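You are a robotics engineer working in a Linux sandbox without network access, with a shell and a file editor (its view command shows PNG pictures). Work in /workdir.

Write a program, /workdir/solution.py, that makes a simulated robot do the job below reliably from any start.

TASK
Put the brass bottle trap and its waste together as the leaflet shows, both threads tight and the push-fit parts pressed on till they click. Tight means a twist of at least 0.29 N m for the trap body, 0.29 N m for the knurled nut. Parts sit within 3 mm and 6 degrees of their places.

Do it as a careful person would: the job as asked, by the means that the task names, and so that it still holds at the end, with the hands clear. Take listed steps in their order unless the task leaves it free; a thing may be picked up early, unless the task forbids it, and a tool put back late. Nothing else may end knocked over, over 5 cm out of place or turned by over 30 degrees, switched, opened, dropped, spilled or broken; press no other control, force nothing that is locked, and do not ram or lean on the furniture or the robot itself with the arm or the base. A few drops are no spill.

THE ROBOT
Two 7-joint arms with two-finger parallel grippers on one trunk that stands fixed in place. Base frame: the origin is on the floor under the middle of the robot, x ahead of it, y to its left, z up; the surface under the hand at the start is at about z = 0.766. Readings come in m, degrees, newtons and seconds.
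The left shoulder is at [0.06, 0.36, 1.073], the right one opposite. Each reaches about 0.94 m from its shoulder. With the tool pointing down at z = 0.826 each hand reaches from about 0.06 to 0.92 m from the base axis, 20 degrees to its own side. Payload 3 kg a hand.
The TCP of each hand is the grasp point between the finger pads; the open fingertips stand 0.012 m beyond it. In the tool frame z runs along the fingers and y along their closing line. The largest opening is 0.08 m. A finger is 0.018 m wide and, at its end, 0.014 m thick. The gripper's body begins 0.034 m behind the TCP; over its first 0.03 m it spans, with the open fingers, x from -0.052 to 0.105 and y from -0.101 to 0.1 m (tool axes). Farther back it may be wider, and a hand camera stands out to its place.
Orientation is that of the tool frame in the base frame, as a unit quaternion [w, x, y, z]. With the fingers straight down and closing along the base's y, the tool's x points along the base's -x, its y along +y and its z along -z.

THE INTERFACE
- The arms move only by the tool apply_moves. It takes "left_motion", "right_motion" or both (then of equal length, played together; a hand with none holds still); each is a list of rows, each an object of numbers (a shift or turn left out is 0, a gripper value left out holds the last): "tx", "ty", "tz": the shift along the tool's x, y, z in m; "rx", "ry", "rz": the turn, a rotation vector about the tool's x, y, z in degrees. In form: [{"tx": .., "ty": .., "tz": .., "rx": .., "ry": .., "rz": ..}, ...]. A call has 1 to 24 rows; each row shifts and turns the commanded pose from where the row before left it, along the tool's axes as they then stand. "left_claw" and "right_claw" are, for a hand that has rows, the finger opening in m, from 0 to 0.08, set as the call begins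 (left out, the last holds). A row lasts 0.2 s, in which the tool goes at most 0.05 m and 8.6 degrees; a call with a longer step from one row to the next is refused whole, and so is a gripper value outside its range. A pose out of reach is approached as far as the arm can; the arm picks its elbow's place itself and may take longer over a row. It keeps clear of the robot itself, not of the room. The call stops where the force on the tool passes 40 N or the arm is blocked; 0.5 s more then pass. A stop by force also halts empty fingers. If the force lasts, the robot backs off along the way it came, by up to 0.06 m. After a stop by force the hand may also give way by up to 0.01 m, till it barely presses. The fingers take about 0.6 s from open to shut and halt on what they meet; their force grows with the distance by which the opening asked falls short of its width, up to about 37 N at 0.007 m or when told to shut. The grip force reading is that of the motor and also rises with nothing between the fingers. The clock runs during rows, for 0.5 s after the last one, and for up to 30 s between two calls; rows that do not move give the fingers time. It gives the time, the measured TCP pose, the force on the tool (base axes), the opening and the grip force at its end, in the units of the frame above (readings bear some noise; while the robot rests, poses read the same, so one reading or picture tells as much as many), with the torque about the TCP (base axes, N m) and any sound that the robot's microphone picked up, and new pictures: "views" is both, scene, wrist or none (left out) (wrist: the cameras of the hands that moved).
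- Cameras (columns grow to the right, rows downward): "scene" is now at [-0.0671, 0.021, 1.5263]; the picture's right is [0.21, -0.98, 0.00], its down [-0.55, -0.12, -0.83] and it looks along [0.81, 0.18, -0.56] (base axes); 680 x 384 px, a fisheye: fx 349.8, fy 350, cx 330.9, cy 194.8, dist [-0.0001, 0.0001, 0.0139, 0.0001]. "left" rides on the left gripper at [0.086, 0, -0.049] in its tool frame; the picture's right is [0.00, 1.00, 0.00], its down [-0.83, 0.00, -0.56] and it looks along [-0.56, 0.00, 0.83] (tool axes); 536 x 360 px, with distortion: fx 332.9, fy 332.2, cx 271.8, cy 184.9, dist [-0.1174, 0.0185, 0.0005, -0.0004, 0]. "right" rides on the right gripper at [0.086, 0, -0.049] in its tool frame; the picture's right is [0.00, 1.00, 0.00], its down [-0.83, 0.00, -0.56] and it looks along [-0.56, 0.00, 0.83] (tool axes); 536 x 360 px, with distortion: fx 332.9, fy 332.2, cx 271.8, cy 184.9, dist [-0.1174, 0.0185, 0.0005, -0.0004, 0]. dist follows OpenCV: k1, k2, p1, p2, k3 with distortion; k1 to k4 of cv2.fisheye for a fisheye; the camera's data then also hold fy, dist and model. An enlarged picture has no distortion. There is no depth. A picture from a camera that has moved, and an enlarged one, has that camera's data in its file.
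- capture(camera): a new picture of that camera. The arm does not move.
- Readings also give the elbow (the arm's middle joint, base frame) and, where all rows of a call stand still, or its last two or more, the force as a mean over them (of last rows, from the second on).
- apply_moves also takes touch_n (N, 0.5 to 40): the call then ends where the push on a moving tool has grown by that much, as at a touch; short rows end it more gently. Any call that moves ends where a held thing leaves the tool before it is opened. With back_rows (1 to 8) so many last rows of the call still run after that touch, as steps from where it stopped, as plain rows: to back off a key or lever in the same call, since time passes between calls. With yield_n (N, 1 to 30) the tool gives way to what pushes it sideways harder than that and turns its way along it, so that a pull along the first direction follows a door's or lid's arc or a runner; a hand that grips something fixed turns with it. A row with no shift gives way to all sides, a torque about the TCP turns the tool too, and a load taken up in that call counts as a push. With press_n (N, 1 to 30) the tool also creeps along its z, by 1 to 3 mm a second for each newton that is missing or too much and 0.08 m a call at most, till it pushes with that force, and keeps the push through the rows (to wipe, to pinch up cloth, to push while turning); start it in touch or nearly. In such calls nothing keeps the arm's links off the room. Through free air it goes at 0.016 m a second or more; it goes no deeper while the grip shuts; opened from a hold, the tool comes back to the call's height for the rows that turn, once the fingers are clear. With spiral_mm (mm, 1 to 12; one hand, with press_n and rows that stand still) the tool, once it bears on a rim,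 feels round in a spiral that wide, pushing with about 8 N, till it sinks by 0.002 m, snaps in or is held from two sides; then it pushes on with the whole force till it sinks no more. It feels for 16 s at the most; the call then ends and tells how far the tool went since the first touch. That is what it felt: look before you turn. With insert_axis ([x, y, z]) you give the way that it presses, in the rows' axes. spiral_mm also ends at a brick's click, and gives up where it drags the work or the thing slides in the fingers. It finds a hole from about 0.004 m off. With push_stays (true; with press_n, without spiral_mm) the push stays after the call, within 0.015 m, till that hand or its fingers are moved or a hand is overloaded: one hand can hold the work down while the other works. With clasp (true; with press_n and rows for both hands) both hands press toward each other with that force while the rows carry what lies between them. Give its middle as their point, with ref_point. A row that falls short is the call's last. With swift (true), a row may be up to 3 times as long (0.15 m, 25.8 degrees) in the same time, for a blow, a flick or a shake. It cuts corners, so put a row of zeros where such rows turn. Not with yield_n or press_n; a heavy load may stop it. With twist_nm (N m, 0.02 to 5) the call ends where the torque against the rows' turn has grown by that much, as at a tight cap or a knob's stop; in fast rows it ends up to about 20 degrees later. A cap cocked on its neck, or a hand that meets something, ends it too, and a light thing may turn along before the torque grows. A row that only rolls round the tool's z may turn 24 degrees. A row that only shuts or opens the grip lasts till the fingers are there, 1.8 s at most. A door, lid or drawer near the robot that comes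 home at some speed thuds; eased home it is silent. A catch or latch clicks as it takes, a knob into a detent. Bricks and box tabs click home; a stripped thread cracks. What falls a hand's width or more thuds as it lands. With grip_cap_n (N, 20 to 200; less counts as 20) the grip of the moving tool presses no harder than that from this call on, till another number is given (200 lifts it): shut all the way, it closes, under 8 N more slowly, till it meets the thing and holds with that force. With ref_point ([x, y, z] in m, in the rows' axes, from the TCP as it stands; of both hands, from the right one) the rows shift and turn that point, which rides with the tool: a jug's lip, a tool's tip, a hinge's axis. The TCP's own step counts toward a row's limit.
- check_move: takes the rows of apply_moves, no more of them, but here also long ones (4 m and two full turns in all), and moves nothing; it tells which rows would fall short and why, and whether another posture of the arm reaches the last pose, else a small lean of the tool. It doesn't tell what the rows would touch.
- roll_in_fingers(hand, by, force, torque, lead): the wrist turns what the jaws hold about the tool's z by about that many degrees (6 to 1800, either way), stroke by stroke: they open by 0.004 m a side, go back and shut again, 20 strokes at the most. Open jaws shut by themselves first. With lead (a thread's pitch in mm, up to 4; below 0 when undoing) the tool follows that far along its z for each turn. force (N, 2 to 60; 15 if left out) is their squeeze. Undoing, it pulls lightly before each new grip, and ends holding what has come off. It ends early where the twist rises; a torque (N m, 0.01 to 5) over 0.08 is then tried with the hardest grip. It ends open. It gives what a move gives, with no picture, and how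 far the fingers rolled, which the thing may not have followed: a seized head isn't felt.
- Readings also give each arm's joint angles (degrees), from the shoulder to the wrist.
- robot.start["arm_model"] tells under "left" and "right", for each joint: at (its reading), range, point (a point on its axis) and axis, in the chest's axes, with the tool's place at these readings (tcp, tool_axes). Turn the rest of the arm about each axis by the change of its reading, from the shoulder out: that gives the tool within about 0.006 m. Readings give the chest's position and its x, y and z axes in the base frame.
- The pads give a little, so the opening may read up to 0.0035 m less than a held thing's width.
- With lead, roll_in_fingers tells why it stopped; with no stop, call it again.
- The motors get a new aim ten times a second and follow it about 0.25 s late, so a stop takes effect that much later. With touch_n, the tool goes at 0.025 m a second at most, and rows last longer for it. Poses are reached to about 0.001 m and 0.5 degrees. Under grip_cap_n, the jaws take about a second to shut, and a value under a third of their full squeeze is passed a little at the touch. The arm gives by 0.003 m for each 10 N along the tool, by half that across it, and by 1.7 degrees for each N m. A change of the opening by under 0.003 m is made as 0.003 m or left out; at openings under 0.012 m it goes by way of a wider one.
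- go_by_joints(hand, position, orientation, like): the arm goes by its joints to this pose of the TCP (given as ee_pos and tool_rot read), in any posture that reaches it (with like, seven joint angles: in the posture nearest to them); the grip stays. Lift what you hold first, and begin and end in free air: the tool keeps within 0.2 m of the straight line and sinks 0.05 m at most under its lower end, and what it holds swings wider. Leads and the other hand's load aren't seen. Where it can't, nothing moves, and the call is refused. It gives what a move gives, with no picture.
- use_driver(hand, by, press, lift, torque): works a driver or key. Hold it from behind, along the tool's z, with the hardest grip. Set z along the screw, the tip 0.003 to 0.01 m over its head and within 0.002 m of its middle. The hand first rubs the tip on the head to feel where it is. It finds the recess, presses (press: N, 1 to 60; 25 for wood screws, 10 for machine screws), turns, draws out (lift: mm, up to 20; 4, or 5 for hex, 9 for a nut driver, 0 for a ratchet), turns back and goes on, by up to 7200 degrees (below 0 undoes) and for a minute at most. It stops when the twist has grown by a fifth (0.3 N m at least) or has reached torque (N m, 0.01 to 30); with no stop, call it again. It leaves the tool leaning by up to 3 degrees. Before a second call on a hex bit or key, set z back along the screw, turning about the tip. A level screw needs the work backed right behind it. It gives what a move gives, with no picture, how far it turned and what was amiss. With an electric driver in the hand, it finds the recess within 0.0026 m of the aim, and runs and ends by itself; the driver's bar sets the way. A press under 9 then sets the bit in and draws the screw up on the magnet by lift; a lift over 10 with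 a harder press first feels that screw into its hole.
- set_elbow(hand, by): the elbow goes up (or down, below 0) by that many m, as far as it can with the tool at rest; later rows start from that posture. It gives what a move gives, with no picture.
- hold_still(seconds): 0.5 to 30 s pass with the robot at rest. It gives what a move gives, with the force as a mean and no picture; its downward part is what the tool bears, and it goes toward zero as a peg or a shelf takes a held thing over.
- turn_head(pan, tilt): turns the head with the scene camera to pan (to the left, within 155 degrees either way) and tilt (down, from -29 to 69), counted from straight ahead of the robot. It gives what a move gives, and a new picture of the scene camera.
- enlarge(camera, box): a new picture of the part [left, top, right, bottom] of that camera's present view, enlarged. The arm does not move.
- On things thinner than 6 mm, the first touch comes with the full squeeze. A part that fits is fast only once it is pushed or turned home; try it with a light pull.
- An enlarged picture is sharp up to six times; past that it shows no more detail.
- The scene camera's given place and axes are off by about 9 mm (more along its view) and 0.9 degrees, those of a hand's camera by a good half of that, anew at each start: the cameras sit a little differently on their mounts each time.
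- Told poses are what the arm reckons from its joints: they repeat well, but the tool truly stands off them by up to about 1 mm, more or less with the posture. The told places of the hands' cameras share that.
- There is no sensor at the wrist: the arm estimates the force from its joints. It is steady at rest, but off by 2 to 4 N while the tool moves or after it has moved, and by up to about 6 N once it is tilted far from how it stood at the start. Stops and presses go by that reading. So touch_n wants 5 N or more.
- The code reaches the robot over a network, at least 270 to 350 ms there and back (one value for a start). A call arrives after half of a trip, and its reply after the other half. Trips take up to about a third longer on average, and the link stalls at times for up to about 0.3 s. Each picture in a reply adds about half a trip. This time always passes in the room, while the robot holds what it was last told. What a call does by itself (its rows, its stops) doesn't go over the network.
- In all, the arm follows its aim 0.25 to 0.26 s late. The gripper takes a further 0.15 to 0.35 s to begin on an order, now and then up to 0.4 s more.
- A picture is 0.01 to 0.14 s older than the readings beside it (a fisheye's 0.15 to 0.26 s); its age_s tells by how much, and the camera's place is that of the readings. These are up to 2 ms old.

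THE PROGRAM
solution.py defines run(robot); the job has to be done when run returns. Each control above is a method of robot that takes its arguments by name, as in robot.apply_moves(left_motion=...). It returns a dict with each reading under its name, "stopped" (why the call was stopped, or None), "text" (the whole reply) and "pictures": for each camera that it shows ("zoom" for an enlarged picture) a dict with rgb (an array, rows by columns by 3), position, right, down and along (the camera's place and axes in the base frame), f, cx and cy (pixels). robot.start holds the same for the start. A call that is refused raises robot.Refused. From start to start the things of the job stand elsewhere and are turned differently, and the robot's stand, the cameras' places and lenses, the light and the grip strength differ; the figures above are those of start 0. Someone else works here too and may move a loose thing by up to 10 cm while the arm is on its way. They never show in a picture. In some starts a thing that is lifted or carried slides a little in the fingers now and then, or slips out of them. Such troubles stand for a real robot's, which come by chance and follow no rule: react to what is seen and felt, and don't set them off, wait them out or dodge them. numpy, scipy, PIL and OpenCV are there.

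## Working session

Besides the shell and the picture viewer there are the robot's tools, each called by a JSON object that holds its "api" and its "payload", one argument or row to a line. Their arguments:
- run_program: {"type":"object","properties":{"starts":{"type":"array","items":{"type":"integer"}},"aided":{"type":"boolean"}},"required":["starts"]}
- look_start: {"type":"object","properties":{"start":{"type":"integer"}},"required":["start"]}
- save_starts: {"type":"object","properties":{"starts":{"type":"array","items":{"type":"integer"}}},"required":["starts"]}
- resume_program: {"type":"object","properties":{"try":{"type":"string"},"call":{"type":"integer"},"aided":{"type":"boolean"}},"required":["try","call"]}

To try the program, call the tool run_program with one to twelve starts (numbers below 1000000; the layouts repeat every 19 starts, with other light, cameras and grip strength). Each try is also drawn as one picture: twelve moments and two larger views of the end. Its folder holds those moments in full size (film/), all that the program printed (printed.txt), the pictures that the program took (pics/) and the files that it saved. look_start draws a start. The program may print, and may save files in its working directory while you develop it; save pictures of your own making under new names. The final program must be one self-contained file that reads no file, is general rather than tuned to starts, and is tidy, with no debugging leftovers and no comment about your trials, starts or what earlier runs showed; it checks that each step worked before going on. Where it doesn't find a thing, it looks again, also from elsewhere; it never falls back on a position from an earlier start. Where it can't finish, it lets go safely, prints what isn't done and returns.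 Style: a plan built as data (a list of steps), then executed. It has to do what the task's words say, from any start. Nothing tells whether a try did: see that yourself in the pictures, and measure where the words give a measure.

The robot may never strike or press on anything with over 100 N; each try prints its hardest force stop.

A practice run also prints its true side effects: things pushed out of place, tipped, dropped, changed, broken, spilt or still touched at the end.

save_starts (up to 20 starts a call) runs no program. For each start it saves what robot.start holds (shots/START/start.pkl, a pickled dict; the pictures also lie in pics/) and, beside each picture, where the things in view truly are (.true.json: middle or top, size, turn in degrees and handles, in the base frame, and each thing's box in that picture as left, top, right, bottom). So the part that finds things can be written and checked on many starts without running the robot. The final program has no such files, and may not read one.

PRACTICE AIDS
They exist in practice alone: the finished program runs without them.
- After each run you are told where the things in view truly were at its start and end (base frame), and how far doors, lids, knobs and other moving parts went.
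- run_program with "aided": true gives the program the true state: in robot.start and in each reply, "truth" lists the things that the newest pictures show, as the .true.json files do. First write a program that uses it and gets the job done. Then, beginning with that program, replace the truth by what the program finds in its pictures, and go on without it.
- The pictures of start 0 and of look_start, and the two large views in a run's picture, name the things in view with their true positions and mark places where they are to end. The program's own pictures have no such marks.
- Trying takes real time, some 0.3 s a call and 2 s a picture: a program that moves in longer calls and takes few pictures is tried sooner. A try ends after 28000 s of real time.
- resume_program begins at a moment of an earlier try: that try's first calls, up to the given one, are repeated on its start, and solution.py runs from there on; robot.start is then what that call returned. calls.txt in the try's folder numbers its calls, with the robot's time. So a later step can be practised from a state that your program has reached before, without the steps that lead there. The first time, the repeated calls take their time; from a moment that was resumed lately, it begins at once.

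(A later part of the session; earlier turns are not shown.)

```bash
cd /workdir; cat src/f_job.py
```

```text
# ---------------------------------------------------------------- the work

GOOD_FIT = 0.48
HEAD_POSES = (0, 48), (25, 45), (-25, 45), (0, 32), (0, 62)
# Views of the bottle that tell a hand camera's error: yaw, shift toward the robot, height.
CALIBRATION_VIEWS = (0, 0.05, 0.215), (-60, 0, 0.165), (60, 0, 0.165), (0, 0, 0.12)
YAWS = range(-180, 180, 10)
HOVER = 35  # mm over the trap at which a held part is measured
TILTS = 0, 15, -15, 30, -30, 45, -45, 60, -60, 68, -68, 78, -78, 90, -90


class Bench:
    """Getting about and finding things."""

    def __init__(self, robot):
        self.robot = robot
        self.sounds = []
        self.hands = [Hand(robot, side, self.sounds) for side in ("left", "right")]
        self.hand = self.hands[0]
        self.head = Camera(robot, "scene")
        self.head_pose = None
        self.room = None
        self.misses = []

    def choose(self, options, opening, snug=(), hands=None):
        """Make the hand that is best for one of the options the working one; give that option."""
        best = None
        for hand in hands or sorted(self.hands, key=lambda hand: hand is not self.hand):
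            limit = best.cost - 0.4 if best else np.inf
            option = best_option(self.room, hand.arm, options, hand_balls(opening), snug, limit)
            if option:
                best, chosen = option, hand
        if best is None:
            raise Trouble("neither hand can get there")
        self.hand = chosen
        return best

    def cross(self, hand, goal, joints):
        """Take a hand to a pose by a clear route, if there is one."""
        routes = clear_routes(self.room, hand.arm, hand.joints, hand.pose, goal, joints, hand.balls())
        for up, over, posture in routes[:4]:
            if not np.allclose(up, hand.pose):
                hand.glide(up)
            try:
                hand.swing_to(over, posture)
            except self.robot.Refused:
                continue
            if not np.allclose(over, goal):
                hand.glide(goal)
            return True
        return False

    def park(self, hand):
        if np.linalg.norm((hand.pose - hand.rest)[:3, 3]) < 0.01:
            return
        if self.room is None:
            hand.glide(hand.rest)
            return
        joints = hand.arm.solve(hand.rest[None], hand.arm.seeds[1:2], 40)[0][0]
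        for _ in range(4):
            if self.cross(hand, hand.rest, joints):
                return
            self.edge_away(hand)
        raise Trouble(f"the {hand.side} hand finds no way back")

    def edge_away(self, hand):
        """Move a hand a little, whichever way gives it the most room."""
        paths = np.array([[shift(way * length) @ hand.pose for length in (0.02, 0.04)]
                          for way in (-hand.pose[:3, 2], Z, X, -X, Y, -Y)])
        postures, reached = hand.arm.follow(paths, np.tile(hand.joints, (len(paths), 1)))
        gaps = self.room.gaps(hand.arm, postures, hand.balls()).min(axis=1)
        hand.glide(paths[np.where(reached, gaps, -1).argmax(), -1], touch_n=12)

    def park_both(self):
        for hand in self.hands:
            self.park(hand)

    def gets_to(self, option):
        """Take the working hand to the beginning of an option, with the other one out of the way."""
        self.park(self.hands[self.hand is self.hands[0]])
        for make_room in self.park, self.edge_away, self.edge_away:
            if self.cross(self.hand, option.path[0], option.joints):
                return True
            make_room(self.hand)
        return self.cross(self.hand, option.path[0], option.joints)

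    def travel(self, option):
        if not self.gets_to(option):
            raise Trouble("there is no clear way")

    def look_down_on(self, point, height=0.08, yaw=0):
        """Take a hand over a point, so that its camera sees it."""
        options = [Option(abs(wrapped(turned - yaw)) / 90 + abs(tilt) / 30,
                          [tool_pose(point, turned, tilt) @ shift(-Z * height)])
                   for turned in YAWS for tilt in (0, 20, -20)]
        self.travel(self.choose(options, 0.08))

    def find_kit(self):
        """Find the bottle in its stand with the head camera."""
        self.park_both()
        spots = np.mgrid[0.25:1.0:0.006, -0.7:0.7:0.006, 0:1].reshape(3, -1).T
        spots[:, 2] = COUNTER_HEIGHT - COUNTER.high[2]
        for pan, tilt in HEAD_POSES:
            self.turn_head(pan, tilt)
            view = self.head.look(self.head_pose, apply(self.head_pose, circle(1, 0.3) * 0.48 + Z))
            for score, pose in scan(view, BOTTLE, spots, view.coloured("brass"))[:1]:
                if score > 0.4:
                    self.room = Room(shift(pose[:3, 3]))
                    return
        raise Trouble("the bottle is nowhere to be seen")

    def turn_head(self, pan, tilt):
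        reply = self.robot.turn_head(pan=float(pan), tilt=float(tilt))
        self.head_pose = camera_pose(reply["pictures"]["scene"])

    def measure_kit(self):
        """Measure the bottle's place and each hand camera's error; the height comes from a touch."""
        for hand in self.hands[::-1]:
            views = [self.view_bottle(hand, *where) for where in CALIBRATION_VIEWS]
            for span in (0.02, 0.004):
                self.calibrate_from(hand, views, span)
        lift = self.touch_bottle()
        self.room.kit = shift(Z * lift) @ self.room.kit
        for hand in self.hands:
            hand.camera.correction = shift(hand.mount[:3, :3].T @ Z * -lift) @ hand.camera.correction

    def view_bottle(self, hand, yaw, back, height):
        room = self.room
        inward = unit(apply(inverse(room.kit), hand.arm.points[0]) * [1, 1, 0])
        options = [Option(abs(turned) / 60 + pull / 0.04,
                          [room.kit @ tool_pose(Z * height - X * back + inward * pull, yaw + turned)])
                   for turned in (0, 20, -20) for pull in (0, 0.02, 0.04, 0.06)]
        self.travel(self.choose(options, 0.08, hands=[hand]))
        view = hand.look(BOTTLE.middle(room.kit), 0.065 + back)
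        if back:
            score, room.kit = fit(view, BOTTLE, room.kit, level(back))
            if score < 0.3:
                raise Trouble("the hand camera does not see the bottle")
        return view

    def calibrate_from(self, hand, views, span):
        room, sightings, headings = self.room, [], []
        middle = BOTTLE.middle(room.kit)
        for view in views:
            view.camera = view.told @ hand.camera.correction
            freedoms = level(span) + [slide(unit(middle - view.eye), 0.7 * span), swing(Z, 300 * span)]
            _, pose = fit(view, BOTTLE, room.kit, freedoms)
            sightings.append((view.told, apply(inverse(view.camera), BOTTLE.middle(pose))))
            headings.append(heading_of(pose[:3, 0]))
        correction, point, miss = calibrate(sightings, middle)
        if miss > span:
            raise Trouble("the views of the bottle disagree")
        hand.camera.correction = shift(hand.mount[:3, :3].T @ Z * (point - middle)[2]) @ correction
        room.kit = shift([*point[:2], room.kit[2, 3]]) @ turn(Z * np.median(headings))

    def touch_bottle(self):
        """Feel the bottle's rim with the fingertips; tell how much higher it is than thought."""
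        rim = BOTTLE.shape.height + FINGERTIP
        options = [Option(abs(yaw) / 90, [self.room.kit @ tool_pose(Z * (rim + 0.02), yaw)]) for yaw in YAWS]
        self.travel(self.choose(options, 0.03))
        self.hand.open(0.03)
        above = self.hand.pose
        touched = self.hand.feel(shift(-Z * 0.045) @ above, 6)
        height = self.hand.measured[2, 3] - 0.4 * MM
        self.hand.glide(above)
        if not touched:
            raise Trouble("the bottle's rim was not felt")
        return height - rim - self.room.kit[2, 3]

    def find_parts(self):
        self.survey(self.overview(), LOOSE_PARTS)

    def overview(self):
        """The head camera's pictures of the four quarters of the work place, set right by the bottle."""
        self.park_both()
        spots = self.room.spots()[::7]
        way = spots.mean(axis=0) - self.head_pose[:3, 3]
        self.turn_head(heading_of(way), 90 - np.degrees(np.arccos(-unit(way)[2])))
        offsets = (spots - self.room.kit[:3, 3] + [0.06, 0.025, 0])[:, :2]
        quarters = [spots[(offsets * side > -0.06).all(axis=1)] for side in itertools.product((1, -1), repeat=2)]
        views = [self.head.look(self.head_pose, np.vstack([quarter, quarter + Z * 0.1])) for quarter in quarters]
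        score, pose = fit(views[0], BOTTLE, self.room.kit, level(0.05), self.room.stack(but=BOTTLE))
        for view in views if score > 0.35 else ():
            view.camera = shift((self.room.kit - pose)[:3, 3]) @ view.camera
        return views

    def survey(self, views, parts):
        """Note where the parts are: the best fits go first, and no two share a place in a picture."""
        room, hits, spots = self.room, [], self.room.spots()
        free = {view: np.ones(view.rgb.shape[:2], np.uint8) for view in views}
        for view in views:
            view.blank(free[view], [(part.shape, room.pose_of(part)) for part in room.fitted])
            for part in parts:
                room.loose.pop(part, None)
                mask = view.coloured(part.colour) * free[view]
                for score, pose in scan(view, part, spots + Z * part.pedestal * MM, mask):
                    score -= 0.15 * sum(other is part and agree(part, pose, missed, 0.02, 35)
                                        for other, missed in self.misses)
                    hits.append((view, part, score, pose))
        for view, part, score, pose in sorted(hits, key=lambda hit: -evidence(*hit)):
            skin = apply(pose, part.shape.skin(0.005))
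            if score > 0.33 and part not in room.loose and view.share(free[view], skin) > 0.5:
                room.loose[part] = pose
                for other in views:
                    other.blank(free[other], part.solids(pose))

    def find(self, part):
        """Look for a part with the head camera and, failing that, with the hands all round."""
        alike = [other for other in LOOSE_PARTS if other.colour == part.colour and other not in self.room.fitted]
        self.survey(self.overview(), alike)
        for x, y, yaw in (0.05, -0.08, 70), (0.05, 0.1, -70), (0, -0.26, 0), (-0.2, -0.2, 0), (-0.2, 0.15, 0):
            if part in self.room.loose:
                return
            known = dict(self.room.loose)
            spot = apply(self.room.kit, np.array([x, y, 0]))
            self.look_down_on(spot, 0.28, yaw)
            self.survey([self.hand.look(spot, 0.3)], [part])
            self.room.loose.update(known)
        if part not in self.room.loose:
            raise Trouble("it is nowhere to be seen")

    def examine(self, part):
        """Fit a loose part anew in a close picture; forget its place if it is not there."""
        room, hand = self.room, self.hand
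        guess = room.loose.pop(part)
        view = hand.look(part.middle(guess), part.shape.reach + 0.025 + 0.02 * bool(part.extras))
        blockers = hand.solids() + room.stack()
        hits = [fit(view, part, guess, lying_freely(part, guess, 0.02), blockers)]
        if hits[0][0] < GOOD_FIT + 0.07 or part.extras:
            spots = room.spots() + Z * part.pedestal * MM
            spots = spots[np.linalg.norm((spots - part.middle(guess))[:, :2], axis=1) < 0.04]
            hits += [fit(view, part, pose, lying_freely(part, pose, 0.004), blockers)
                     for _, pose in scan(view, part, spots, view.coloured(part.colour))[:3]]
        hit = max(hits, key=lambda hit: evidence(view, part, *hit, blockers))
        depth = slide(unit(part.middle(hit[1]) - view.eye), 0.014)
        free = fit(view, part, hit[1], level(0.003) + [depth] + leaning(8), blockers)
        sunk = part.lowest(free[1]) < room.ground(part.middle(free[1]))[2] - 2 * MM
        score, pose = hit if sunk or agree(part, hit[1], free[1], 0.0035, 4) else better(hit, free)
        if score < GOOD_FIT or any(np.linalg.norm(other.middle(place) - part.middle(pose)) < 0.02
                                   for other, place in room.loose.items()):
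            self.misses.append((part, guess))
            return None
        room.loose[part] = pose
        return pose

    def look_again_at(self, part):
        """Examine a loose part from above; forget its place if no hand gets over it."""
        pose = self.room.loose[part]
        try:
            self.look_down_on(part.middle(pose), 0.14 + part.shape.height / 2)
        except Trouble:
            self.misses.append((part, self.room.loose.pop(part)))
        else:
            self.examine(part)

    def locate_trap(self, view, part):
        """Set the trap's axis by a close picture: first by all of the trap, then by one of its parts."""
        room, pose = self.room, self.room.pose_of(part)
        others, hand = room.stack(but=part), self.hand.solids()
        trap = replace(part, extras=[(shape, inverse(pose) @ place) for shape, place in room.stack()])
        score, seen = fit(view, trap, pose, level(0.004), hand)
        if score > 0.33 + 0.025 * np.linalg.norm((seen - pose)[:3, 3]) / MM:
            score, closer = search(view, part, seen, level(0.0006), 1.2, hand + others, rounds=8)
            seen = closer if score > 0.4 and agree(part, seen, closer, 1.3 * MM) else seen
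            room.kit = shift((seen - pose)[:3, 3]) @ room.kit
```

```bash
cd /workdir; cat src/g_fit.py
```

```text
CLICK_FORCE = 31  # N


def grip_on(part, pose, ground, yaw, tilt):
    """The tool's pose in the part's frame for a grip, or None if the pads would not get hold."""
    dip = FINGERTIP * np.cos(np.radians(tilt)) + 0.009 * abs(np.sin(np.radians(tilt)))
    grip = tool_pose(Z * max(part.pinch * MM, part.tips * MM + dip), yaw, tilt) @ shift(-Y * part.wall * MM)
    down = -(pose @ grip)[2, 2]
    if down < 0.5:
        return None
    tips = apply(pose @ grip, np.array([[-0.009, 0, FINGERTIP], [0.009, 0, FINGERTIP]]))
    grip = grip @ shift(-Z * max(0, ground + 1.2 * MM - tips[:, 2].min()) / down)
    contact = apply(inverse(grip), Z * part.pinch * MM)
    return grip if abs(contact[0]) < 0.007 and contact[2] < 0.011 else None


class Fitter(Bench):
    """Putting the parts on the trap."""

    def __init__(self, robot):
        super().__init__(robot)
        self.origin = None
        self.failed_grips = []

    def put_on(self, step):
        part, room = step.part, self.room
        if self.origin and not self.hand.load and part not in (*room.loose, *room.fitted):
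            self.inspect(step)
        if not self.hand.load and part not in room.fitted:
            self.take(step)
        if self.hand.load:
            self.insert(step)
        self.settle(step)
        self.origin, self.failed_grips = None, []

    def placings(self, step, held):
        """The ways to bring a held part down on the trap, from where the camera sees past it."""
        eye = (inverse(held) @ self.hand.mount)[:3, 3]
        sight = np.hypot(*eye[:2]) * HOVER / (HOVER + max(0, eye[2] / MM))
        aside = shift(-unit(eye * [1, 1, 0]) * max(0, step.part.shape.radius + 0.004 - sight))
        return [Option(0, [self.room.on_axis(step.mouth + HOVER, heading) @ aside @ inverse(held),
                           self.room.on_axis(step.mouth + 3, heading) @ inverse(held),
                           self.room.on_axis(step.release, heading) @ inverse(held)])
                for heading in (YAWS if step.heading is None else [step.heading])]

    def plan_grip(self, step):
        """Choose a hand that can both take the part and put it on. Gives its way in and the grip, or None."""
        part, room = step.part, self.room
        poses = [room.loose[part]]
        if part.reversible and lean_of(poses[0]) > 45:
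            poses.append(poses[0] @ turn(X * 180, part.shape.centre))
        ground = room.ground(part.middle(poses[0]))[2]
        snug = (part, *room.fitted) if ground + 0.03 < poses[0][2, 3] else (part,)
        best, limit = None, np.inf
        for tilt, pose in itertools.product((0,) if part.wall else TILTS, poses):
            grips = [grip_on(part, pose, ground, yaw, tilt) for yaw in range(0, 360, 5)]
            tools = [pose @ grip for grip in grips if grip is not None]
            options = [Option(abs(tilt) / 60 + self.grip_cost(pose, tool),
                              [tool @ shift(-Z * 0.08), tool @ shift(-Z * 0.03), tool, shift(Z * 0.04) @ tool])
                       for tool in tools]
            for hand in sorted(self.hands, key=lambda hand: hand is not self.hand):
                extra = 0 if hand is self.hand else 0.2
                taking = best_option(room, hand.arm, options, hand_balls(opening_for(part, 14)), snug, limit - extra)
                if taking is None:
                    continue
                grip = inverse(pose) @ taking.path[2]
                placing = best_option(room, hand.arm, self.placings(replace(step, heading=None), inverse(grip)),
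                                      hand_balls(opening_for(part, 10)), room.fitted, limit - extra - taking.cost)
                if placing:
                    best, limit = (hand, pose, taking, grip), taking.cost + placing.cost + extra
        if best is None:
            return None
        self.hand, room.loose[part] = best[:2]
        return best[2:]

    def grip_cost(self, pose, tool):
        """A good grip is from above, with level jaws, shows what lies under the part and is untried."""
        under = unit(apply(inverse(tool @ self.hand.mount) @ pose, -Z * HOVER * MM))
        return (((180 - lean_of(tool)) / 40) ** 2 + 20 * tool[2, 1] ** 2 + 1.5 * (abs(under[1]) > 0.43)
                + sum(abs(tool[:3, 1] @ other[:3, 1]) > 0.85 for other in self.failed_grips))

    def close_in(self, step):
        """Bring the open hand up to the part, looking at it from afar and from near. Gives the grip."""
        part, room = step.part, self.room
        for _ in range(6):
            if part not in room.loose:
                self.find(part)
            plan, pose = self.plan_grip(step), room.loose[part]
            if plan is None or not self.gets_to(plan[0]):
                self.failed_grips += [pose @ plan[1]] if plan else []
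                self.look_again_at(part)
                continue
            grip, hand = plan[1], self.hand
            hand.open(opening_for(part, 14))
            seen = self.examine(part)
            if (seen is None or not agree(part, pose, seen, 0.015)
                    or room.hand_clearance((seen @ grip)[None], hand.balls(), (part, *room.fitted)) < -2 * MM):
                continue
            pose, tool = seen, seen @ grip
            hand.glide(tool @ shift(-Z * (0.026 + max(0, part.highest(pose) - tool[2, 3]))))
            seen = self.examine(part)
            if seen is not None and agree(part, pose, seen, 0.004):
                return grip
            hand.glide(tool @ shift(-Z * 0.08))
        raise Trouble("no hand gets at it")

    def take(self, step):
        part, room = step.part, self.room
        grip = self.close_in(step)
        hand, tool = self.hand, room.loose[part] @ grip
        self.failed_grips.append(tool)
        near = tool @ shift(-Z * np.linalg.norm((hand.pose - tool)[:3, 3]))
        hand.glide(near)
        if part.wall:
            self.dip_into_ring(part, tool)
        else:
            hand.feel(tool, 7, 0.004)
        if np.linalg.norm((hand.measured - tool)[:3, 3]) > 0.003:
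            hand.glide(near)
            raise Trouble("the fingers met something on their way down")
        width = hand.shut(20 if part.wall else 200) / MM
        if not part.width - 3.8 < width < part.width + 2:
            hand.open(opening_for(part, 14))
            hand.glide(near)
            raise Trouble(f"the fingers shut to {width:.1f} mm")
        self.origin = room.loose.pop(part), tool, hand.joints
        hand.load = part, shift(Z * (hand.measured - tool)[2, 3] * bool(part.wall)) @ inverse(grip)
        hand.glide(shift(Z * 0.03) @ hand.pose, 0.015)

    def dip_into_ring(self, part, tool):
        """Feel for the floor in a ring: the peg that centres it, or else the surface it lies on."""
        hand, ground = self.hand, self.room.ground(tool[:3, 3])[2]
        hand.feel(shift(-Z * 0.005) @ tool, 7, 0.004)
        if hand.measured[2, 3] - FINGERTIP < ground + 0.003:
            hand.glide(shift(Z * part.tips * MM) @ hand.measured)

    def line_up(self, step):
        """Hold the part over the trap, and measure both. Gives its pose at height 0 on the axis."""
        part, room, hand = step.part, self.room, self.hand
        for _ in range(3):
            held = hand.load[1]
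            self.travel(self.choose(self.placings(step, held), opening_for(part, 10), room.fitted, [hand]))
            tool, mouth = hand.measured, room.on_axis(step.mouth)[:3, 3]
            pose = tool @ held
            view = hand.look([mouth, pose[:3, 3], apply(pose, Z * part.shape.height)], 0.042)
            lever, blockers = part.middle(pose) - tool[:3, 3], hand.solids()[:6]
            likely = level(0.003) + [swing(tool[:3, axis], 3, lever) for axis in (0, 1)]
            possible = [slide(np.cross(Z, tool[:3, 1]), 0.008), slide(Z, 0.01), swing(tool[:3, 1], 20, lever)]
            hit = fit(view, part, pose, likely, blockers)
            slid = fit(view, part, pose, possible, blockers)[1]
            score, seen = better(hit, fit(view, part, slid, likely + [slide(Z, 0.002)], blockers))
            if score > 0.35:
                hand.load = part, inverse(tool) @ seen
            self.locate_trap(view, step.onto)
            if lean_of(hand.pose @ hand.load[1]) < 6:
                return room.heading_of(hand.pose @ hand.load[1])
        raise Trouble("it keeps shifting in the fingers")

    def insert(self, step):
        """Lower the held part onto the trap and let go of it."""
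        part, room, hand = step.part, self.room, self.hand
        self.sounds.clear()
        for _ in range(3):
            heading = self.line_up(step)
            held = hand.load[1]
            over, down = (room.on_axis(height, heading) @ inverse(held)
                          for height in (step.mouth + 3, step.release - 3))
            hand.glide(over, 0.015)
            hand.feel(down, 6 if part.wall else 8, 0.001 if part.wall else 0.002)
            if not part.wall and room.height_of(hand.measured @ held) > step.mouth - 2.5:
                hand.play([hand.pose] * 3, press_n=10, spiral_mm=4, insert_axis=(hand.pose[:3, :3].T @ -Z).tolist())
                down = shift(Z * (down - hand.pose)[2, 3]) @ hand.pose
                hand.feel(down, 8)
            if part.wall or room.height_of(hand.measured @ held) < step.mouth - 2.5:
                break
            hand.glide(over)
        else:
            raise Trouble("it does not go on")
        if step.click:
            hand.glide(shift(-Z * 0.011) @ down, MM, touch_n=CLICK_FORCE)
        hand.open(opening_for(part, 9))
        room.fitted[part] = shift(Z * step.rest * MM) @ turn(Z * heading)
        hand.glide(hand.pose @ shift(-Z * 0.06), 0.02)

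    def inspect(self, step):
        """Look at a part on the trap, from a second side if need be. Gives its pose, or None."""
        part, room = step.part, self.room
        seat = room.fitted.pop(part, shift(Z * step.rest * MM))
        top = room.on_axis(step.rest)[:3, 3] + Z * part.shape.height
        centre, radius = top - Z * part.shape.height / 4, part.shape.reach + 0.03
        camera = self.hand.measured @ self.hand.mount
        way = apply(inverse(camera), centre)
        in_sight = unit(way)[2] > 0.9 and way[2] < 0.23 and camera[2, 3] > top[2] + 0.03
        for from_here in (in_sight, False):
            room.fitted[part] = seat
            if not from_here:
                over = room.on_axis(max(step.mouth, room.height_of(shift(top))))[:3, 3]
                self.look_down_on(over, yaw=-50 if self.hand.yaw > 0 else 50)
            pose = self.find_on_trap(self.hand.look(centre, radius), step)
            if pose is not None:
                room.fitted[part] = shift(Z * step.rest * MM) @ turn(Z * room.heading_of(pose))
                return pose
        return None

    def find_on_trap(self, view, step):
        """The pose of the part in a picture of the trap: in its seat, or else hung up over it."""
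        part, room = step.part, self.room
        self.locate_trap(view, step.onto)
        seat = room.kit @ room.fitted.pop(part)
        blockers = self.hand.solids() + room.stack()
        turning = [swing(Z, 12)] if part.extras else []
        hit = fit(view, part, seat, [slide(Z, 0.0015)] + level(0.0005) + turning, blockers)
        starts = [shift(Z * rise * MM) @ seat @ turn(lean, part.shape.centre)
                  for rise in np.arange(3, step.mouth - step.rest + 8, 8)
                  for lean in (0 * X, *(20 * circle(1, 0.8)))[:9 if part.shape.height < 20 else 1]]
        blur = blurs_for(view, part, part.middle(seat))[0]
        rough = [search(view, part, pose, [slide(Z, 0.004)] + leaning(8), blur, blockers) for pose in starts]
        for _, pose in sorted(rough, key=lambda hit: -hit[0])[:3]:
            other = fit(view, part, pose, [slide(Z, 0.002)] + level(0.002) + leaning(5), blockers)
            if part.lowest(other[1]) > seat[2, 3] - 1.5 * MM:
                hit = better(hit, other)
        score, pose = hit
        skin = apply(pose, part.shape.skin(0.004))
        skin = skin[view.shows(skin) & unhidden(view, skin, part.solids(pose) + blockers)]
        if score > 0.4 and view.share(view.coloured(part.colour, COLOURS_ON_TRAP), skin) > 0.5:
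            return pose
        return None

    def settle(self, step):
        """Check that the part sits in its place and has clicked; press it down till it has."""
        part, room, felt_down = step.part, self.room, 0
        for presses in range(4):
            pose = self.inspect(step)
            if pose is None:
                raise Trouble("it is not seen on the trap")
            height, lean = room.height_of(pose) - step.rest, lean_of(pose)
            seated = (height < 4 or felt_down) and lean < 4.5 or felt_down > 1
            clicked = any("snap" in sound or "click" in sound for sound in self.sounds)
            if seated and (clicked or not step.click or presses > 1):
                return
            if presses < 3:
                felt_down += self.press(step, pose, presses)
        del room.fitted[part]
        room.loose[part] = pose
        raise Trouble("it does not go down to its seat")

    def press(self, step, pose, presses):
        """Press a part down with the fingertips, one on its higher side. Tells whether it is down."""
        part, room = step.part, self.room
        opening, ledge = part.ledge[0] * MM, step.rest + part.ledge[1]
        top = max(ledge, room.height_of(shift(Z * part.highest(pose)))) + 6
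        high_side = heading_of(room.kit[:3, :3].T @ pose[:3, 2]) + 90 * presses
        options = []
        for yaw, tilt in itertools.product(YAWS, (0, 15, -15, -62, -75)):
            tool = tool_pose(0 * Z, yaw, tilt) @ shift([-0.009 * np.sign(tilt), 0, -FINGERTIP])
            above, down = room.on_axis(top) @ tool, room.on_axis(ledge + 1) @ tool
            cost = abs(tilt) / 15 + min(2, lean_of(pose) / 3) * abs(np.cos(np.radians(yaw - high_side)))
            options.append(Option(cost, [above @ shift(-Z * 0.04), above, down]))
        option = self.choose(options, opening, room.fitted)
        self.travel(option)
        hand, kit = self.hand, room.kit
        hand.open(opening)
        self.locate_trap(hand.look(part.middle(pose), part.shape.reach + 0.03), step.onto)
        away, above, down = (room.kit @ inverse(kit) @ tool for tool in option.path)
        hand.glide(above, 0.02)
        hand.glide(shift(-Z * 0.014) @ down, MM, touch_n=CLICK_FORCE if step.click else 12)
        short = (hand.measured - down)[2, 3] / MM + 1
        hand.glide(above, 0.02)
        hand.glide(away @ shift(-Z * 0.02))
        return abs(short) < 1.6

    def recover(self):
        """After trouble: put down what is held where it came from, and let go."""
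        hand = self.hand
        if hand.load:
            part, (pose, tool, joints) = hand.load[0], self.origin
            self.gets_to(Option(0, [shift(Z * 0.04) @ tool], joints))
            hand.feel(shift(Z * ((tool - hand.pose)[2, 3] - 0.003)) @ hand.pose, 7)
            self.room.loose[part] = hand.pose @ inverse(tool) @ pose
        if not hand.opening:
            hand.open(min(0.08, hand.reading("gripper_width") + 0.01))
            hand.glide(hand.pose @ shift(-Z * 0.05), 0.02, touch_n=12)


def opening_for(part, play):
    return min(0.08, (part.width + play) * MM)
```

```bash
cd /workdir; cat src/h_screw.py src/i_plan.py; cat dev/hook.py
```

```text
PITCH = 2.0    # mm
TURNS = 3
TIGHT = 0.32   # N m: over the twist asked, as the arm only estimates it
AIM = 0.5      # N m
STIFF = 0.055  # N m by which the twist grows for each degree once the seal bears


class Plumber(Fitter):
    """Screwing the threaded parts tight."""

    def __init__(self, robot):
        super().__init__(robot)
        self.turned = {}

    def screw_tight(self, step):
        part, room = step.part, self.room
        self.turned.setdefault(part, 0.0)
        tool, span = self.take_up_strokes(step)
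        hand, posture, roll = self.hand, self.hand.joints, lean_of(tool) > 179

        def at(angle, turned):
            """The tool at an angle along its stroke, when the part has been turned so far."""
            height = part.seat + PITCH * max(0, TURNS - turned / 360)
            return room.on_axis(height, -angle) @ tool

        def sweep(first, last, per_row, driving):
            angles = np.linspace(first, last, int(abs(last - first) / per_row) + 2)[1:]
            hand.play([at(angle, self.turned[part] + driving * (angle - first)) for angle in angles])
            self.turned[part] += driving * (last - first)
            return last

        angle, twists = 0.0, [0.0]
        while not is_tight(twists) and len(twists) < 16:
            if angle > span - 14:
                angle = sweep(angle, 0, 22 if roll else 8.3, False)
                if abs(hand.joints - posture).max() > 5:  # the elbow creeps from stroke to stroke
                    with suppress(self.robot.Refused):
                        hand.swing_to(hand.pose, posture)
            if abs(hand.shut(step.squeeze) / MM - part.width + 1) > 3:
                hand.open(opening_for(part, 10))
                raise Trouble("the fingers do not get hold of it")
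            free = 360 * TURNS - 6 - self.turned[part]
            if free > 3:
                angle = sweep(angle, min(span, angle + free), 12 if roll else 8.3, True)
                hand.open(opening_for(part, 10))
            else:
                angle = sweep(angle, angle + max(4.5, 2 + (AIM - max(0, twists[-1])) / STIFF), 2, True)
                twists.append(self.let_go_and_weigh(part))
        if not roll:
            sweep(angle, 0, 8.3, False)
        hand.glide(hand.pose @ shift(-Z * 0.05), 0.02)
        if not is_tight(twists):
            raise Trouble(f"the twist is only {twists[-1]:.2f} N m")
        self.check_thread(step)

    def let_go_and_weigh(self, part):
        """The twist that the fingers hold: the drop in the torque as they open."""
        hand = self.hand
        held = hand.reading("moment")[2]
        hand.open(opening_for(part, 10))
        hand.play([hand.pose] * 3)
        return held - hand.reading("moment")[2]

    def take_up_strokes(self, step):
        """Bring a hand round the part, at the beginning of the longest stroke that it can make.

        Gives the tool's pose there in the frame of the part, and the stroke's angle.
        """
        part, room = step.part, self.room
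        height = part.seat + PITCH * max(0, TURNS - self.turned[part] / 360)
        room.fitted[part] = shift(Z * (height * MM - room.fitted[part][2, 3])) @ room.fitted[part]
        options = []
        for span, tilt, yaw in itertools.product(step.strokes, step.tilts, YAWS):
            tool = tool_pose(Z * step.grip * MM, yaw, tilt)
            tool = shift(-0.004 * tool[:3, 2] * [1, 1, 0]) @ tool
            arc = [room.on_axis(height, -angle) @ tool for angle in np.linspace(0, span, 7)]
            options.append(Option(250 / span + abs(tilt - step.tilts[0]) / 30, [arc[0] @ shift(-Z * 0.05), *arc]))
        option = self.choose(options, opening_for(part, 10), room.fitted)
        self.travel(option)
        tool = inverse(room.on_axis(height)) @ option.path[1]
        span = 6 * -rotation_of(option.path[2] @ inverse(option.path[1]))[2]
        self.hand.open(opening_for(part, 10))
        self.locate_trap(self.hand.look(part.middle(room.pose_of(part)), part.shape.reach + 0.03), part)
        if self.hand.feel(room.on_axis(height) @ tool, 8, 0.005):
            self.hand.glide(option.path[0])
            raise Trouble("the fingers met something on their way in")
        return tool, span

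    def check_thread(self, step):
        """Check in a picture that the part has gone all the way down its thread."""
        part, room = step.part, self.room
        room.fitted[part] = seat = shift(Z * part.seat * MM) @ turn(Z * (step.heading or 0))
        pose = self.inspect(PutOn(part, step.onto, part.seat + 8, part.seat, part.seat))
        room.fitted.setdefault(part, seat)
        if pose is None or abs(room.height_of(pose) - part.seat) > 3:
            raise Trouble("it is not screwed home")


def is_tight(twists):
    """Whether the twist was enough in three grips, or in two and well over that in one of them."""
    return sum((twist > TIGHT) + (twist > AIM - 0.05) / 2 for twist in twists) > 2


# ---------------------------------------------------------------- the plan

@dataclass
class Prepare:
    words: str
    action: str

    def do(self, plumber):
        getattr(plumber, self.action)()


@dataclass
class PutOn:
    """Put a part on the trap. The heights are those of its foot over the board, in mm."""
    part: Part
    onto: Part
    mouth: float            # where it first meets the trap if it is off the axis
    release: float          # how far it is carried down
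    rest: float             # where it comes to rest
    click: bool = False
    heading: float = None

    @property
    def words(self):
        return f"put the {self.part.name} on the {self.onto.name}" + " till it clicks" * self.click

    def do(self, plumber):
        plumber.put_on(self)


@dataclass
class Screw:
    """Screw a part tight, gripped so many mm over its foot, with one of the tilts and strokes."""
    part: Part
    onto: Part
    grip: float
    tilts: tuple
    strokes: tuple
    squeeze: float = 200
    heading: float = None

    @property
    def words(self):
        return f"screw the {self.part.name} tight"

    def do(self, plumber):
        plumber.screw_tight(self)


PLAN = [
    Prepare("find the bottle", "find_kit"),
    Prepare("measure the bottle's place", "measure_kit"),
    Prepare("find the parts", "find_parts"),
    PutOn(BLACK_SEAL, BOTTLE, mouth=83, release=81.5, rest=66),
    PutOn(BODY, BOTTLE, mouth=83, release=77, rest=77, heading=-82),
    Screw(BODY, BOTTLE, grip=67, tilts=(0,), strokes=(180, 140, 100), heading=-90),
    PutOn(TUBE, BODY, mouth=137, release=93, rest=93),
    PutOn(WASHER, TUBE, mouth=203, release=166, rest=137),
    PutOn(NUT, TUBE, mouth=187, release=164, rest=134),
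    Screw(NUT, BODY, grip=13, tilts=(-62, -72, -82), strokes=(100, 80, 60), squeeze=30),
    PutOn(WASTE, TUBE, mouth=203, release=187, rest=187, click=True),
    PutOn(WHITE_SEAL, WASTE, mouth=237, release=235.5, rest=231),
    PutOn(FLANGE, WASTE, mouth=237, release=225, rest=225, click=True),
    PutOn(CATCHER, FLANGE, mouth=243, release=225, rest=225),
    PutOn(DOME, CATCHER, mouth=261, release=251, rest=251, click=True),
    Prepare("take the hands clear", "park_both"),
]
LOOSE_PARTS = [step.part for step in PLAN if isinstance(step, PutOn)]
TRIES = 5


def attempt(plumber, step):
    """Do a step, again if need be. Tells whether it worked."""
    for _ in range(TRIES):
        try:
            step.do(plumber)
            return True
        except Exception as trouble:
            print(f"Trying to {step.words}: {trouble}")
        try:
            plumber.recover()
        except Exception as trouble:
            print(f"Putting it back: {trouble}")
    return False


def run(robot):
    plumber = Plumber(robot)
    for index, step in enumerate(PLAN):
        if not attempt(plumber, step):
            attempt(plumber, PLAN[-1])
            print("Not done:", "; ".join(step.words for step in PLAN[index:-1] or [step]))
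            return
    print("The trap is put together.")

# ================================================================ development hook
import time as _time, pickle as _pickle, traceback as _tb
np.set_printoptions(precision=2, suppress=True, linewidth=250)
_LOG = open("log.txt", "w"); _S = dict(n=0, clock=0, truth=[], pic=0, views=[], p=None)
def _log(*a): print("%4d %5.0f" % (_S["n"], _S["clock"]), *a, file=_LOG, flush=True)
_NAMES = {"bottle": "trap bottle", "flange": "waste flange", "dome": "waste dome"}
def _truth(part):
    for t in _S["truth"] or []:
        if t["name"] == _NAMES.get(part.name, part.name): return "TRUE %s yaw %s tilt %s z %s" % (t["centre"], t["yaw"], t["tilt"], t["foot_top_z"])
    return ""
def _pose(part, T):
    return "None" if T is None else "mid %s lean %.1f head %.1f foot %.1f" % ((part.middle(T) * 1e3), lean_of(T), heading_of(T[:3, 0]), T[2, 3] * 1e3)
class _Proxy:
    def __init__(s, r): s.r = r; s.start = r.start; s.Refused = r.Refused
    def __getattr__(s, name):
        f = getattr(s.r, name)
        def call(**k):
            if _S["clock"] > _LIMIT: raise _Over()
            try: rep = f(**k)
            except s.r.Refused as e:
                _log("REFUSED", name, str(e)[:300]); raise
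            _S["n"] += 1; _S["clock"] = rep.get("clock", _S["clock"])
            if rep.get("truth"): _S["truth"] = rep["truth"]
            h = k.get("hand") or ("left" if "left_motion" in k else "right" if "right_motion" in k else None)
            if h:
                extra = [l for l in rep["text"].split("\n") if not l.startswith(("left_", "right_", "clock", "chest", "head ", "left joints allow", "right joints allow", "stops so far", "stopped in"))]
                T = shift(rep[h + "_ee_pos"]); T[:3, :3] = Rotation.from_quat(np.roll(rep[h + "_tool_rot"], -1)).as_matrix()
                _log("   ", name[:5], h[0], len(k.get(h + "_motion", [])), {a.replace(h, ""): (round(b, 4) if isinstance(b, float) else b) for a, b in k.items() if not isinstance(b, list) and a != "hand"} or "",
                     T[:3, 3] * 1e3, "y%.1f l%.1f" % (wrapped(heading_of(T[:3, 1]) - 90), 180 - lean_of(T)), "F", rep[h + "_wrist_force"], "M", rep[h + "_moment"], "w%.1f" % (rep[h + "_gripper_width"] * 1e3),
                     "q", np.round(rep[h + "_joint angles"]).astype(int), (rep["stopped"] or "")[:70], extra or "")
            return rep
        return call
_fits = []
_fit0 = fit
def fit(view, part, pose, freedoms, blockers=()):
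    hit = _fit0(view, part, pose, freedoms, blockers); _fits.append((view, part, hit[0], hit[1], list(blockers))); return hit
_look0 = Camera.look
def _look(s, *a):
    v = _look0(s, *a); v.n = _S["n"]; v.cam = s.name; _S["view"] = v; return v
Camera.look = _look
def _draw(tag, view, items):
    im = cv2.resize(view.rgb, None, fx=2, fy=2, interpolation=cv2.INTER_CUBIC)
    for part, T, bl in items:
        for u in view.project(outline(view, part, T, bl, 5)[0]): cv2.circle(im, (int((2 * u[0] + .5) * 8), int((2 * u[1] + .5) * 8)), 8, (255, 0, 255), -1, cv2.LINE_AA, shift=3)
    cv2.putText(im, "%d %s" % (view.n, tag), (5, 24), 0, .8, (0, 255, 0), 2); cv2.imwrite("v%04d_%s.jpg" % (view.n, tag.split()[0]), im[..., ::-1], [1, 85])
def _keep(kind, view, **k):
    view.maps = {}; v = {a: b for a, b in view.__dict__.items()}; _pickle.dump(dict(kind=kind, view=v, truth=_S["truth"], **k), open("k%04d_%s.pkl" % (view.n, kind), "wb"))
def _state(p):
    h = p.hand
    return dict(kit=p.room.kit.copy(), fitted={a.name: b for a, b in p.room.fitted.items()}, loose={a.name: b for a, b in p.room.loose.items()}, tool=h.measured, width=float(h.reading("gripper_width")), load=h.load and (h.load[0].name, h.load[1]))
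def _wrap(cls, name, after):
    f = getattr(cls, name)
    def g(s, *a, **k):
        i = len(_fits); st = _state(s) if s.room else None
        try: r = f(s, *a, **k)
        except Trouble as e:
            _log(name, "TROUBLE", e)
            if name == "line_up": after(s, a, None, _fits[i:], st)
            raise
        after(s, a, r, _fits[i:], st); return r
    setattr(cls, name, g)
def _sc(fs, part): return " ".join("%.2f" % f[2] for f in fs if f[1] is part)
def _a_examine(s, a, r, fs, st):
    _log("EXAMINE", a[0].name, _sc(fs, a[0]), _pose(a[0], r), _truth(a[0])); _draw("examine " + a[0].name, _S["view"], [(a[0], fs[-1][3] if r is None else r, fs[-1][4])]); _keep("examine", _S["view"], part=a[0].name, state=st, result=r)
def _a_locate(s, a, r, fs, st): _log("LOCATE", a[1].name, "%.2f" % fs[-1][2], "kit", s.room.kit[:3, 3] * 1e3, "moved", (s.room.kit - st["kit"])[:2, 3] * 1e3, "fine", (s.room.pose_of(a[1]) - fs[-1][3])[:2, 3] * 1e3, _truth(a[1])); _S["loc"] = (fs[-1][1], s.room.pose_of(a[1]), fs[-1][4])
def _a_line(s, a, r, fs, st):
    part, h = a[0].part, s.hand
    if h.load and fs:
        d = (h.measured @ h.load[1]); e = h.measured @ st["load"][1]
        _log("LINEUP", part.name, _sc(fs, part), "in-hand change", (part.middle(d) - part.middle(e)) * 1e3, "foot", (d - e)[:3, 3] * 1e3, rotation_of(d @ inverse(e)), _pose(part, d), _truth(part))
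        _draw("lineup " + part.name, _S["view"], [(part, d, h.solids()[:6]), _S["loc"]]); _keep("lineup", _S["view"], part=part.name, state=st, after=_state(s))
def _a_inspect(s, a, r, fs, st):
    part = a[1].part; _log("INSPECT", part.name, _sc(fs, part), _pose(part, r), "height %.1f" % s.room.height_of(r) if r is not None else "", _truth(part))
    _draw("inspect " + part.name, _S["view"], [(part, fs[-1][3] if r is None else r, fs[-1][4]), _S["loc"]]); _keep("inspect", _S["view"], part=part.name, state=st, after=_state(s), result=r)
def _a_survey(s, a, r, fs, st):
    for part in a[1]: _log("SURVEY", part.name, _pose(part, s.room.loose.get(part)))
    for v in a[0]: _draw("survey", v, [(p, T, []) for p, T in s.room.loose.items()]); _keep("survey", v, state=st)
def _a_cal(s, a, r, fs, st): _log("CAL", a[0].side, _sc(fs, BOTTLE), "kit", s.room.kit[:3, 3] * 1e3, "%.2f" % heading_of(s.room.kit[:3, 0]), a[0].camera.correction[:3, 3] * 1e3, rotation_of(a[0].camera.correction), _truth(BOTTLE))
_wrap(Bench, "examine", _a_examine); _wrap(Bench, "locate_trap", _a_locate); _wrap(Fitter, "line_up", _a_line); _wrap(Fitter, "find_on_trap", _a_inspect); _wrap(Bench, "survey", _a_survey); _wrap(Bench, "calibrate_from", _a_cal)
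_wrap(Bench, "touch_bottle", lambda s, a, r, fs, st: _log("TOUCH lift %.1f" % (r * 1e3)))
_wrap(Plumber, "let_go_and_weigh", lambda s, a, r, fs, st: _log("TWIST %.2f turned %.1f" % (r, s.turned[a[0]]), _truth(a[0])))
_wrap(Fitter, "press", lambda s, a, r, fs, st: _log("PRESSED", a[0].part.name, r))
def _trace(cls):
    f = cls.do
    def g(s, p):
        try: f(s, p)
        except Trouble: raise
        except Exception: _log(_tb.format_exc()); raise
    cls.do = g
for _c in (Prepare, PutOn, Screw): _trace(_c)
cv2.setNumThreads(1)
_attempt0 = attempt
_UNTIL = None
_RESUME = None
_LIMIT = 1700
class _Over(BaseException): pass
def _load(p):
    d = _pickle.load(open("/workdir/runs/%s/step%02d.pkl" % _RESUME, "rb")); st = d["state"]; P = {q.name: q for q in [BOTTLE] + LOOSE_PARTS}
    p.room = Room(st["kit"]); p.room.fitted = {P[a]: b for a, b in st["fitted"].items()}; p.room.loose = {P[a]: b for a, b in st["loose"].items()}
    for i, h in enumerate(p.hands):
        h.camera.correction, h.pose, h.opening, h.reply = d["corr"][i], d["pose"][i], d["opening"][i], p.robot.r.start
        if h.side == d["side"]: p.hand = h
    p.head_pose, p.turned = d["head"], {P[a]: b for a, b in d["turned"].items()}; _S["n"] = d["n"]
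def attempt(p, step):
    if _RESUME and PLAN.index(step) < _RESUME[1]: return True
    if _RESUME and PLAN.index(step) == _RESUME[1] and p.room is None: _load(p)
    if _UNTIL is not None and step is not PLAN[-1] and PLAN.index(step) >= _UNTIL: return False
    _log("=====", PLAN.index(step), step.words, "cpu %.0f" % _time.process_time(), "real %.0f" % (_time.time() - _T0))
    if p.room:
        _pickle.dump(dict(state=_state(p), corr=[h.camera.correction for h in p.hands], grey=[h.camera.grey for h in p.hands] + [p.head.grey], pose=[h.pose for h in p.hands], opening=[h.opening for h in p.hands], side=p.hand.side, head=p.head_pose, turned={a.name: b for a, b in p.turned.items()}, n=_S["n"]), open("step%02d.pkl" % PLAN.index(step), "wb"))
    try: return _attempt0(p, step)
    except Exception:
        _log(_tb.format_exc()); print(_tb.format_exc()[-600:]); return False
_run0 = run
def run(robot):
    r = _Proxy(robot)
    if _RESUME: r.start = _pickle.load(open("/workdir/runs/%s/start.pkl" % _RESUME[0], "rb"))
    _pickle.dump(dict(r.start), open("start.pkl", "wb"))
    try: _run0(r)
    except _Over: print("DEV TIME LIMIT")
    _log("END", "cpu %.0f" % _time.process_time(), "real %.0f" % (_time.time() - _T0))
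_T0 = _time.time()

_print0 = print
def print(*a, **k):
    if "file" not in k: _log("PRINT", *a)
    _print0(*a, **k)
```

```bash
cd /workdir; for s in 114 118 119 124; do echo "== $s"; ls runs/022_start$s | head -20 | tr '\n' ' '; tail -3 runs/022_start$s/log.txt | cut -c1-200; tail -3 runs/022_start$s/printed.txt | cut -c1-300; tail -2 runs/022_start$s/calls.txt | cut -c1-200; done
```

```text
== 114
log.txt pics printed.txt solution.py start.pkl step01.pkl   16    48     go_by l 0  [599.  124.4 930.3] y-60.7 l0.3 F [-1.0, 1.7, 2.7] M [-0.26, -0.16, -0.16] w80.0 q [ 18  17   6 118  -2  45 -36]  
  18    55     go_by l 0  [599.  125.2 930. ] y59.6 l0.1 F [0.0, -0.1, 1.4] M [0.01, 0.05, -0.1] w80.0 q [ 30  17  -6 118   2  45  81]  
  20    63     go_by l 0  [598.7 125.4 884.8] y-0.3 l0.3 F [-1.8, 0.3, 2.1] M [-0.02, -0.13, -0.05] w80.0 q [ 21  22   3 119  -1  40  24]  
== 118
calls.txt film film.png log.txt pics printed.txt solution.py start.pkl step01.pkl step02.pkl   26    69 TOUCH lift 9.5
  26    69 ===== 2 find the parts cpu 22 real 151
  27    72     go_by l 0  [ 329.9  409.8 1079.5] y0.1 l0.1 F [-0.6, -0.6, -0.2] M [0.07, -0.29, -0.09] w30.2 q [  0 -54  -9 161  -7  72  -3]  
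31 83.4 s enlarge
32 84.1 s enlarge
== 119
calls.txt film film.png log.txt pics printed.txt solution.py start.pkl step01.pkl step02.pkl   26    78 TOUCH lift 10.3
  26    78 ===== 2 find the parts cpu 33 real 266
  27    82     go_by l 0  [ 330.   409.8 1079.9] y-0.2 l0.3 F [-0.1, 0.2, 0.6] M [0.07, -0.06, 0.2] w29.8 q [  0 -54  -9 162  -8  72  -3]  
31 85.7 s enlarge
32 86.3 s enlarge
== 124
calls.txt film film.png log.txt pics printed.txt solution.py start.pkl step01.pkl step02.pkl   26    65 TOUCH lift 9.9
  26    65 ===== 2 find the parts cpu 22 real 142
  27    69     go_by l 0  [ 330.1  410.4 1080. ] y0.3 l0.2 F [1.7, 0.4, -0.3] M [0.08, 0.22, 0.05] w30.1 q [  0 -54  -9 161  -7  72  -3]  
31 71.4 s enlarge
32 71.9 s enlargetail: cannot open 'runs/022_start114/calls.txt' for reading: No such file or directory
```

```bash
cd /workdir; for s in 116 127 129; do echo "== $s"; dev/sm.sh 022_start$s; echo; done
```

```text
== 116

[0 t0 c2] bottle: 
[4 t6 c9] bottle's place: 
[26 t71 c65] parts: 
[32 t78 c139] black seal: E.78 E.75 L.63(0.4) LU.70(1.6,3d) L.61(0.4) I.72(l23.9,h76.0) L.58(0.5) PRESS False L.54(0.1) I.72(l26.1,h78.9) L.58(0.3) PRESS False L.58(0.2) I.77(l27.0,h78.4) L.52(0.8) PRESS True L.50(0.9) I.60!None L.55(0.6) I.69!None <<76 it is not seen on the trap>> L.55(0.1) I.77!None L.53(0.9) I.58!None nosurvey:black seal E.30!None nosurvey:black seal E.30!None nosurvey:black seal nosurvey:black seal nosurvey:black seal nosurvey:black seal nosurvey:black seal E.65!None nosurvey:black seal nosurvey:black seal nosurvey:black seal nosurvey:black seal nosurvey:black seal E.73!None nosurvey:black seal nosurvey:black seal nosurvey:black seal nosurvey:black seal nosurvey:black seal nosurvey:black seal <<169 it is nowhere to be seen>> L.51(0.9) I.76(l0.0,h66.0) L.51(0.6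) I.69(l0.0,h66.0) 
[172 t571 c234] trap body: E.59 E.62 E.61 L.51(2.4) LU.59(0.2,0d) SPIRAL L.45(0.7) L.52(2.1) LU.50(3.3,8d) SPIRAL L.48(0.0) I.55(l0.0,h78.4) 
[210 t718 c258] trap body: L.48(0.0) T-0.03@1085 T0.05@1096 T0.01@1106 T0.00@1117 T0.05@1128 T0.01@1138 T0.06@1149 T0.04@1159 T0.00@1169 T0.03@1180 T0.03@1191 T0.02@1202 T-0.03@1212 T0.00@1223 T0.15@1234 <<299 the twist is only 0.15 N m>> L.50(1.1) T0.34@1246 T0.30@1250 T0.37@1256 T0.42@1261 L.46(0.9) I.53(l0.0,h66.5) <<320 it is not screwed home>> L.51(0.9) T0.16@1272 T0.57@1280 T0.44@1284 L.45(0.9) I.54(l0.0,h67.3) <<337 it is not screwed home>> L.51(0.9) T0.19@1295 T0.60@1303 T0.40@1308 L.45(0.5) I.55(l0.0,h67.1) <<354 it is not screwed home>> L.52(0.8) T0.16@1319 T0.51@1327 T0.42@1331 L.46(1.1) I.55(l0.0,h66.8) <<371 it is not screwed home>> 
[371 t1153 c285] hands clear: <<372 screw the trap body tight; put the inlet tube on the trap body; put th>> 372  1160 END cpu 285 real 3196

== 127

[0 t0 c2] bottle: 
[4 t7 c9] bottle's place: 
[26 t72 c69] parts: 
[32 t78 c134] black seal: E.78 E.76 <<44 it slipped out of the fingers>> L.60(0.5) I.62!None L.56(1.0) I.56!None nosurvey:black seal nosurvey:black seal nosurvey:black seal nosurvey:black seal nosurvey:black seal E.56!None nosurvey:black seal nosurvey:black seal nosurvey:black seal nosurvey:black seal nosurvey:black seal nosurvey:black seal nosurvey:black seal nosurvey:black seal nosurvey:black seal E.57!None nosurvey:black seal nosurvey:black seal nosurvey:black seal nosurvey:black seal nosurvey:black seal nosurvey:black seal <<131 it is nowhere to be seen>> L.57(2.4) I.62(l0.0,h65.8) L.56(0.1) I.53!None L.62(0.5) I.68!None <<136 it is not seen on the trap>> L.63(0.0) I.76!None L.57(0.2) I.59(l0.0,h65.4) L.57(0.1) I.53(l0.0,h65.2) 
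[140 t516 c218] trap body: E.68 E.68 L.65(2.9) LU.67(1.2,1d) L.56(0.4) I.64(l0.0,h74.5) 
[161 t590 c234] trap body: L.51(2.2) <<171 the fingers do not get hold of it>> L.45(4.9) T0.02@1085 T0.07@1095 T0.03@1105 T0.03@1116 T0.04@1126 T0.10@1137 T0.04@1146 T0.04@1156 T0.04@1167 T-0.01@1177 T0.02@1188 T0.03@1199 T0.03@1209 T0.01@1220 T0.01@1231 <<257 the twist is only 0.01 N m>> L.50(2.2) T0.03@1242 T0.03@1252 T0.02@1263 T0.03@1274 T0.00@1284 T0.01@1295 T0.03@1306 T0.03@1317 T0.05@1327 T0.05@1338 T0.00@1348 T-0.02@1359 T0.01@1370 T0.01@1381 T0.01@1392 <<321 the twist is only 0.01 N m>> L.58(0.7) T0.04@1403 T0.05@1413 T0.04@1423 T0.04@1434 T0.04@1444 T0.02@1454 T-0.01@1465 T0.00@1476 T0.04@1487 T0.11@1498 T0.26@1507 T0.33@1513 T0.38@1518 T0.34@1523 L.58(1.2) I.57(l0.0,h66.9) <<382 it is not screwed home>> L.56(0.6) T0.48@1534 T0.33@1538 L.56(0.8) I.57(l0.0,h66.4) <<395 it is not screwed home>> 
[395 t1242 c257] hands clear: <<396 screw the trap body tight; put the inlet tube on the trap body; put th>> 396  1250 END cpu 257 real 3371

== 129

[0 t0 c2] bottle: 
[4 t7 c10] bottle's place: 
[26 t78 c31] parts: 
[32 t83 c140] black seal: E.79 E.76 L.62(0.3) LU.71(1.5,3d) L.61(0.1) I.71(l0.0,h67.8) 
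[50 t133 c146] trap body: E.61 E.57 L.61(0.4) LU.58(0.4,0d) L.58(0.5) I.63(l0.0,h75.8) 
[69 t194 c157] trap body: L.60(0.2) T0.40@1085 T0.37@1089 T0.40@1094 L.60(0.7) I.64(l0.0,h67.1) <<111 it is not screwed home>> L.59(0.8) T0.60@1105 T0.45@1109 L.60(0.7) I.62(l0.0,h66.6) <<124 it is not screwed home>> L.59(0.6) T0.55@1120 T0.46@1125 L.59(0.7) I.61(l0.0,h67.0) <<137 it is not screwed home>> L.59(0.6) T0.51@1136 T0.43@1140 L.61(0.5) I.63(l0.0,h67.4) <<150 it is not screwed home>> L.60(0.3) T0.71@1152 T0.57@1156 L.60(0.5) I.61(l0.0,h67.2) <<163 it is not screwed home>> 
[163 t472 c185] hands clear: <<164 screw the trap body tight; put the inlet tube on the trap body; put th>> 164   480 END cpu 186 real 2045
```

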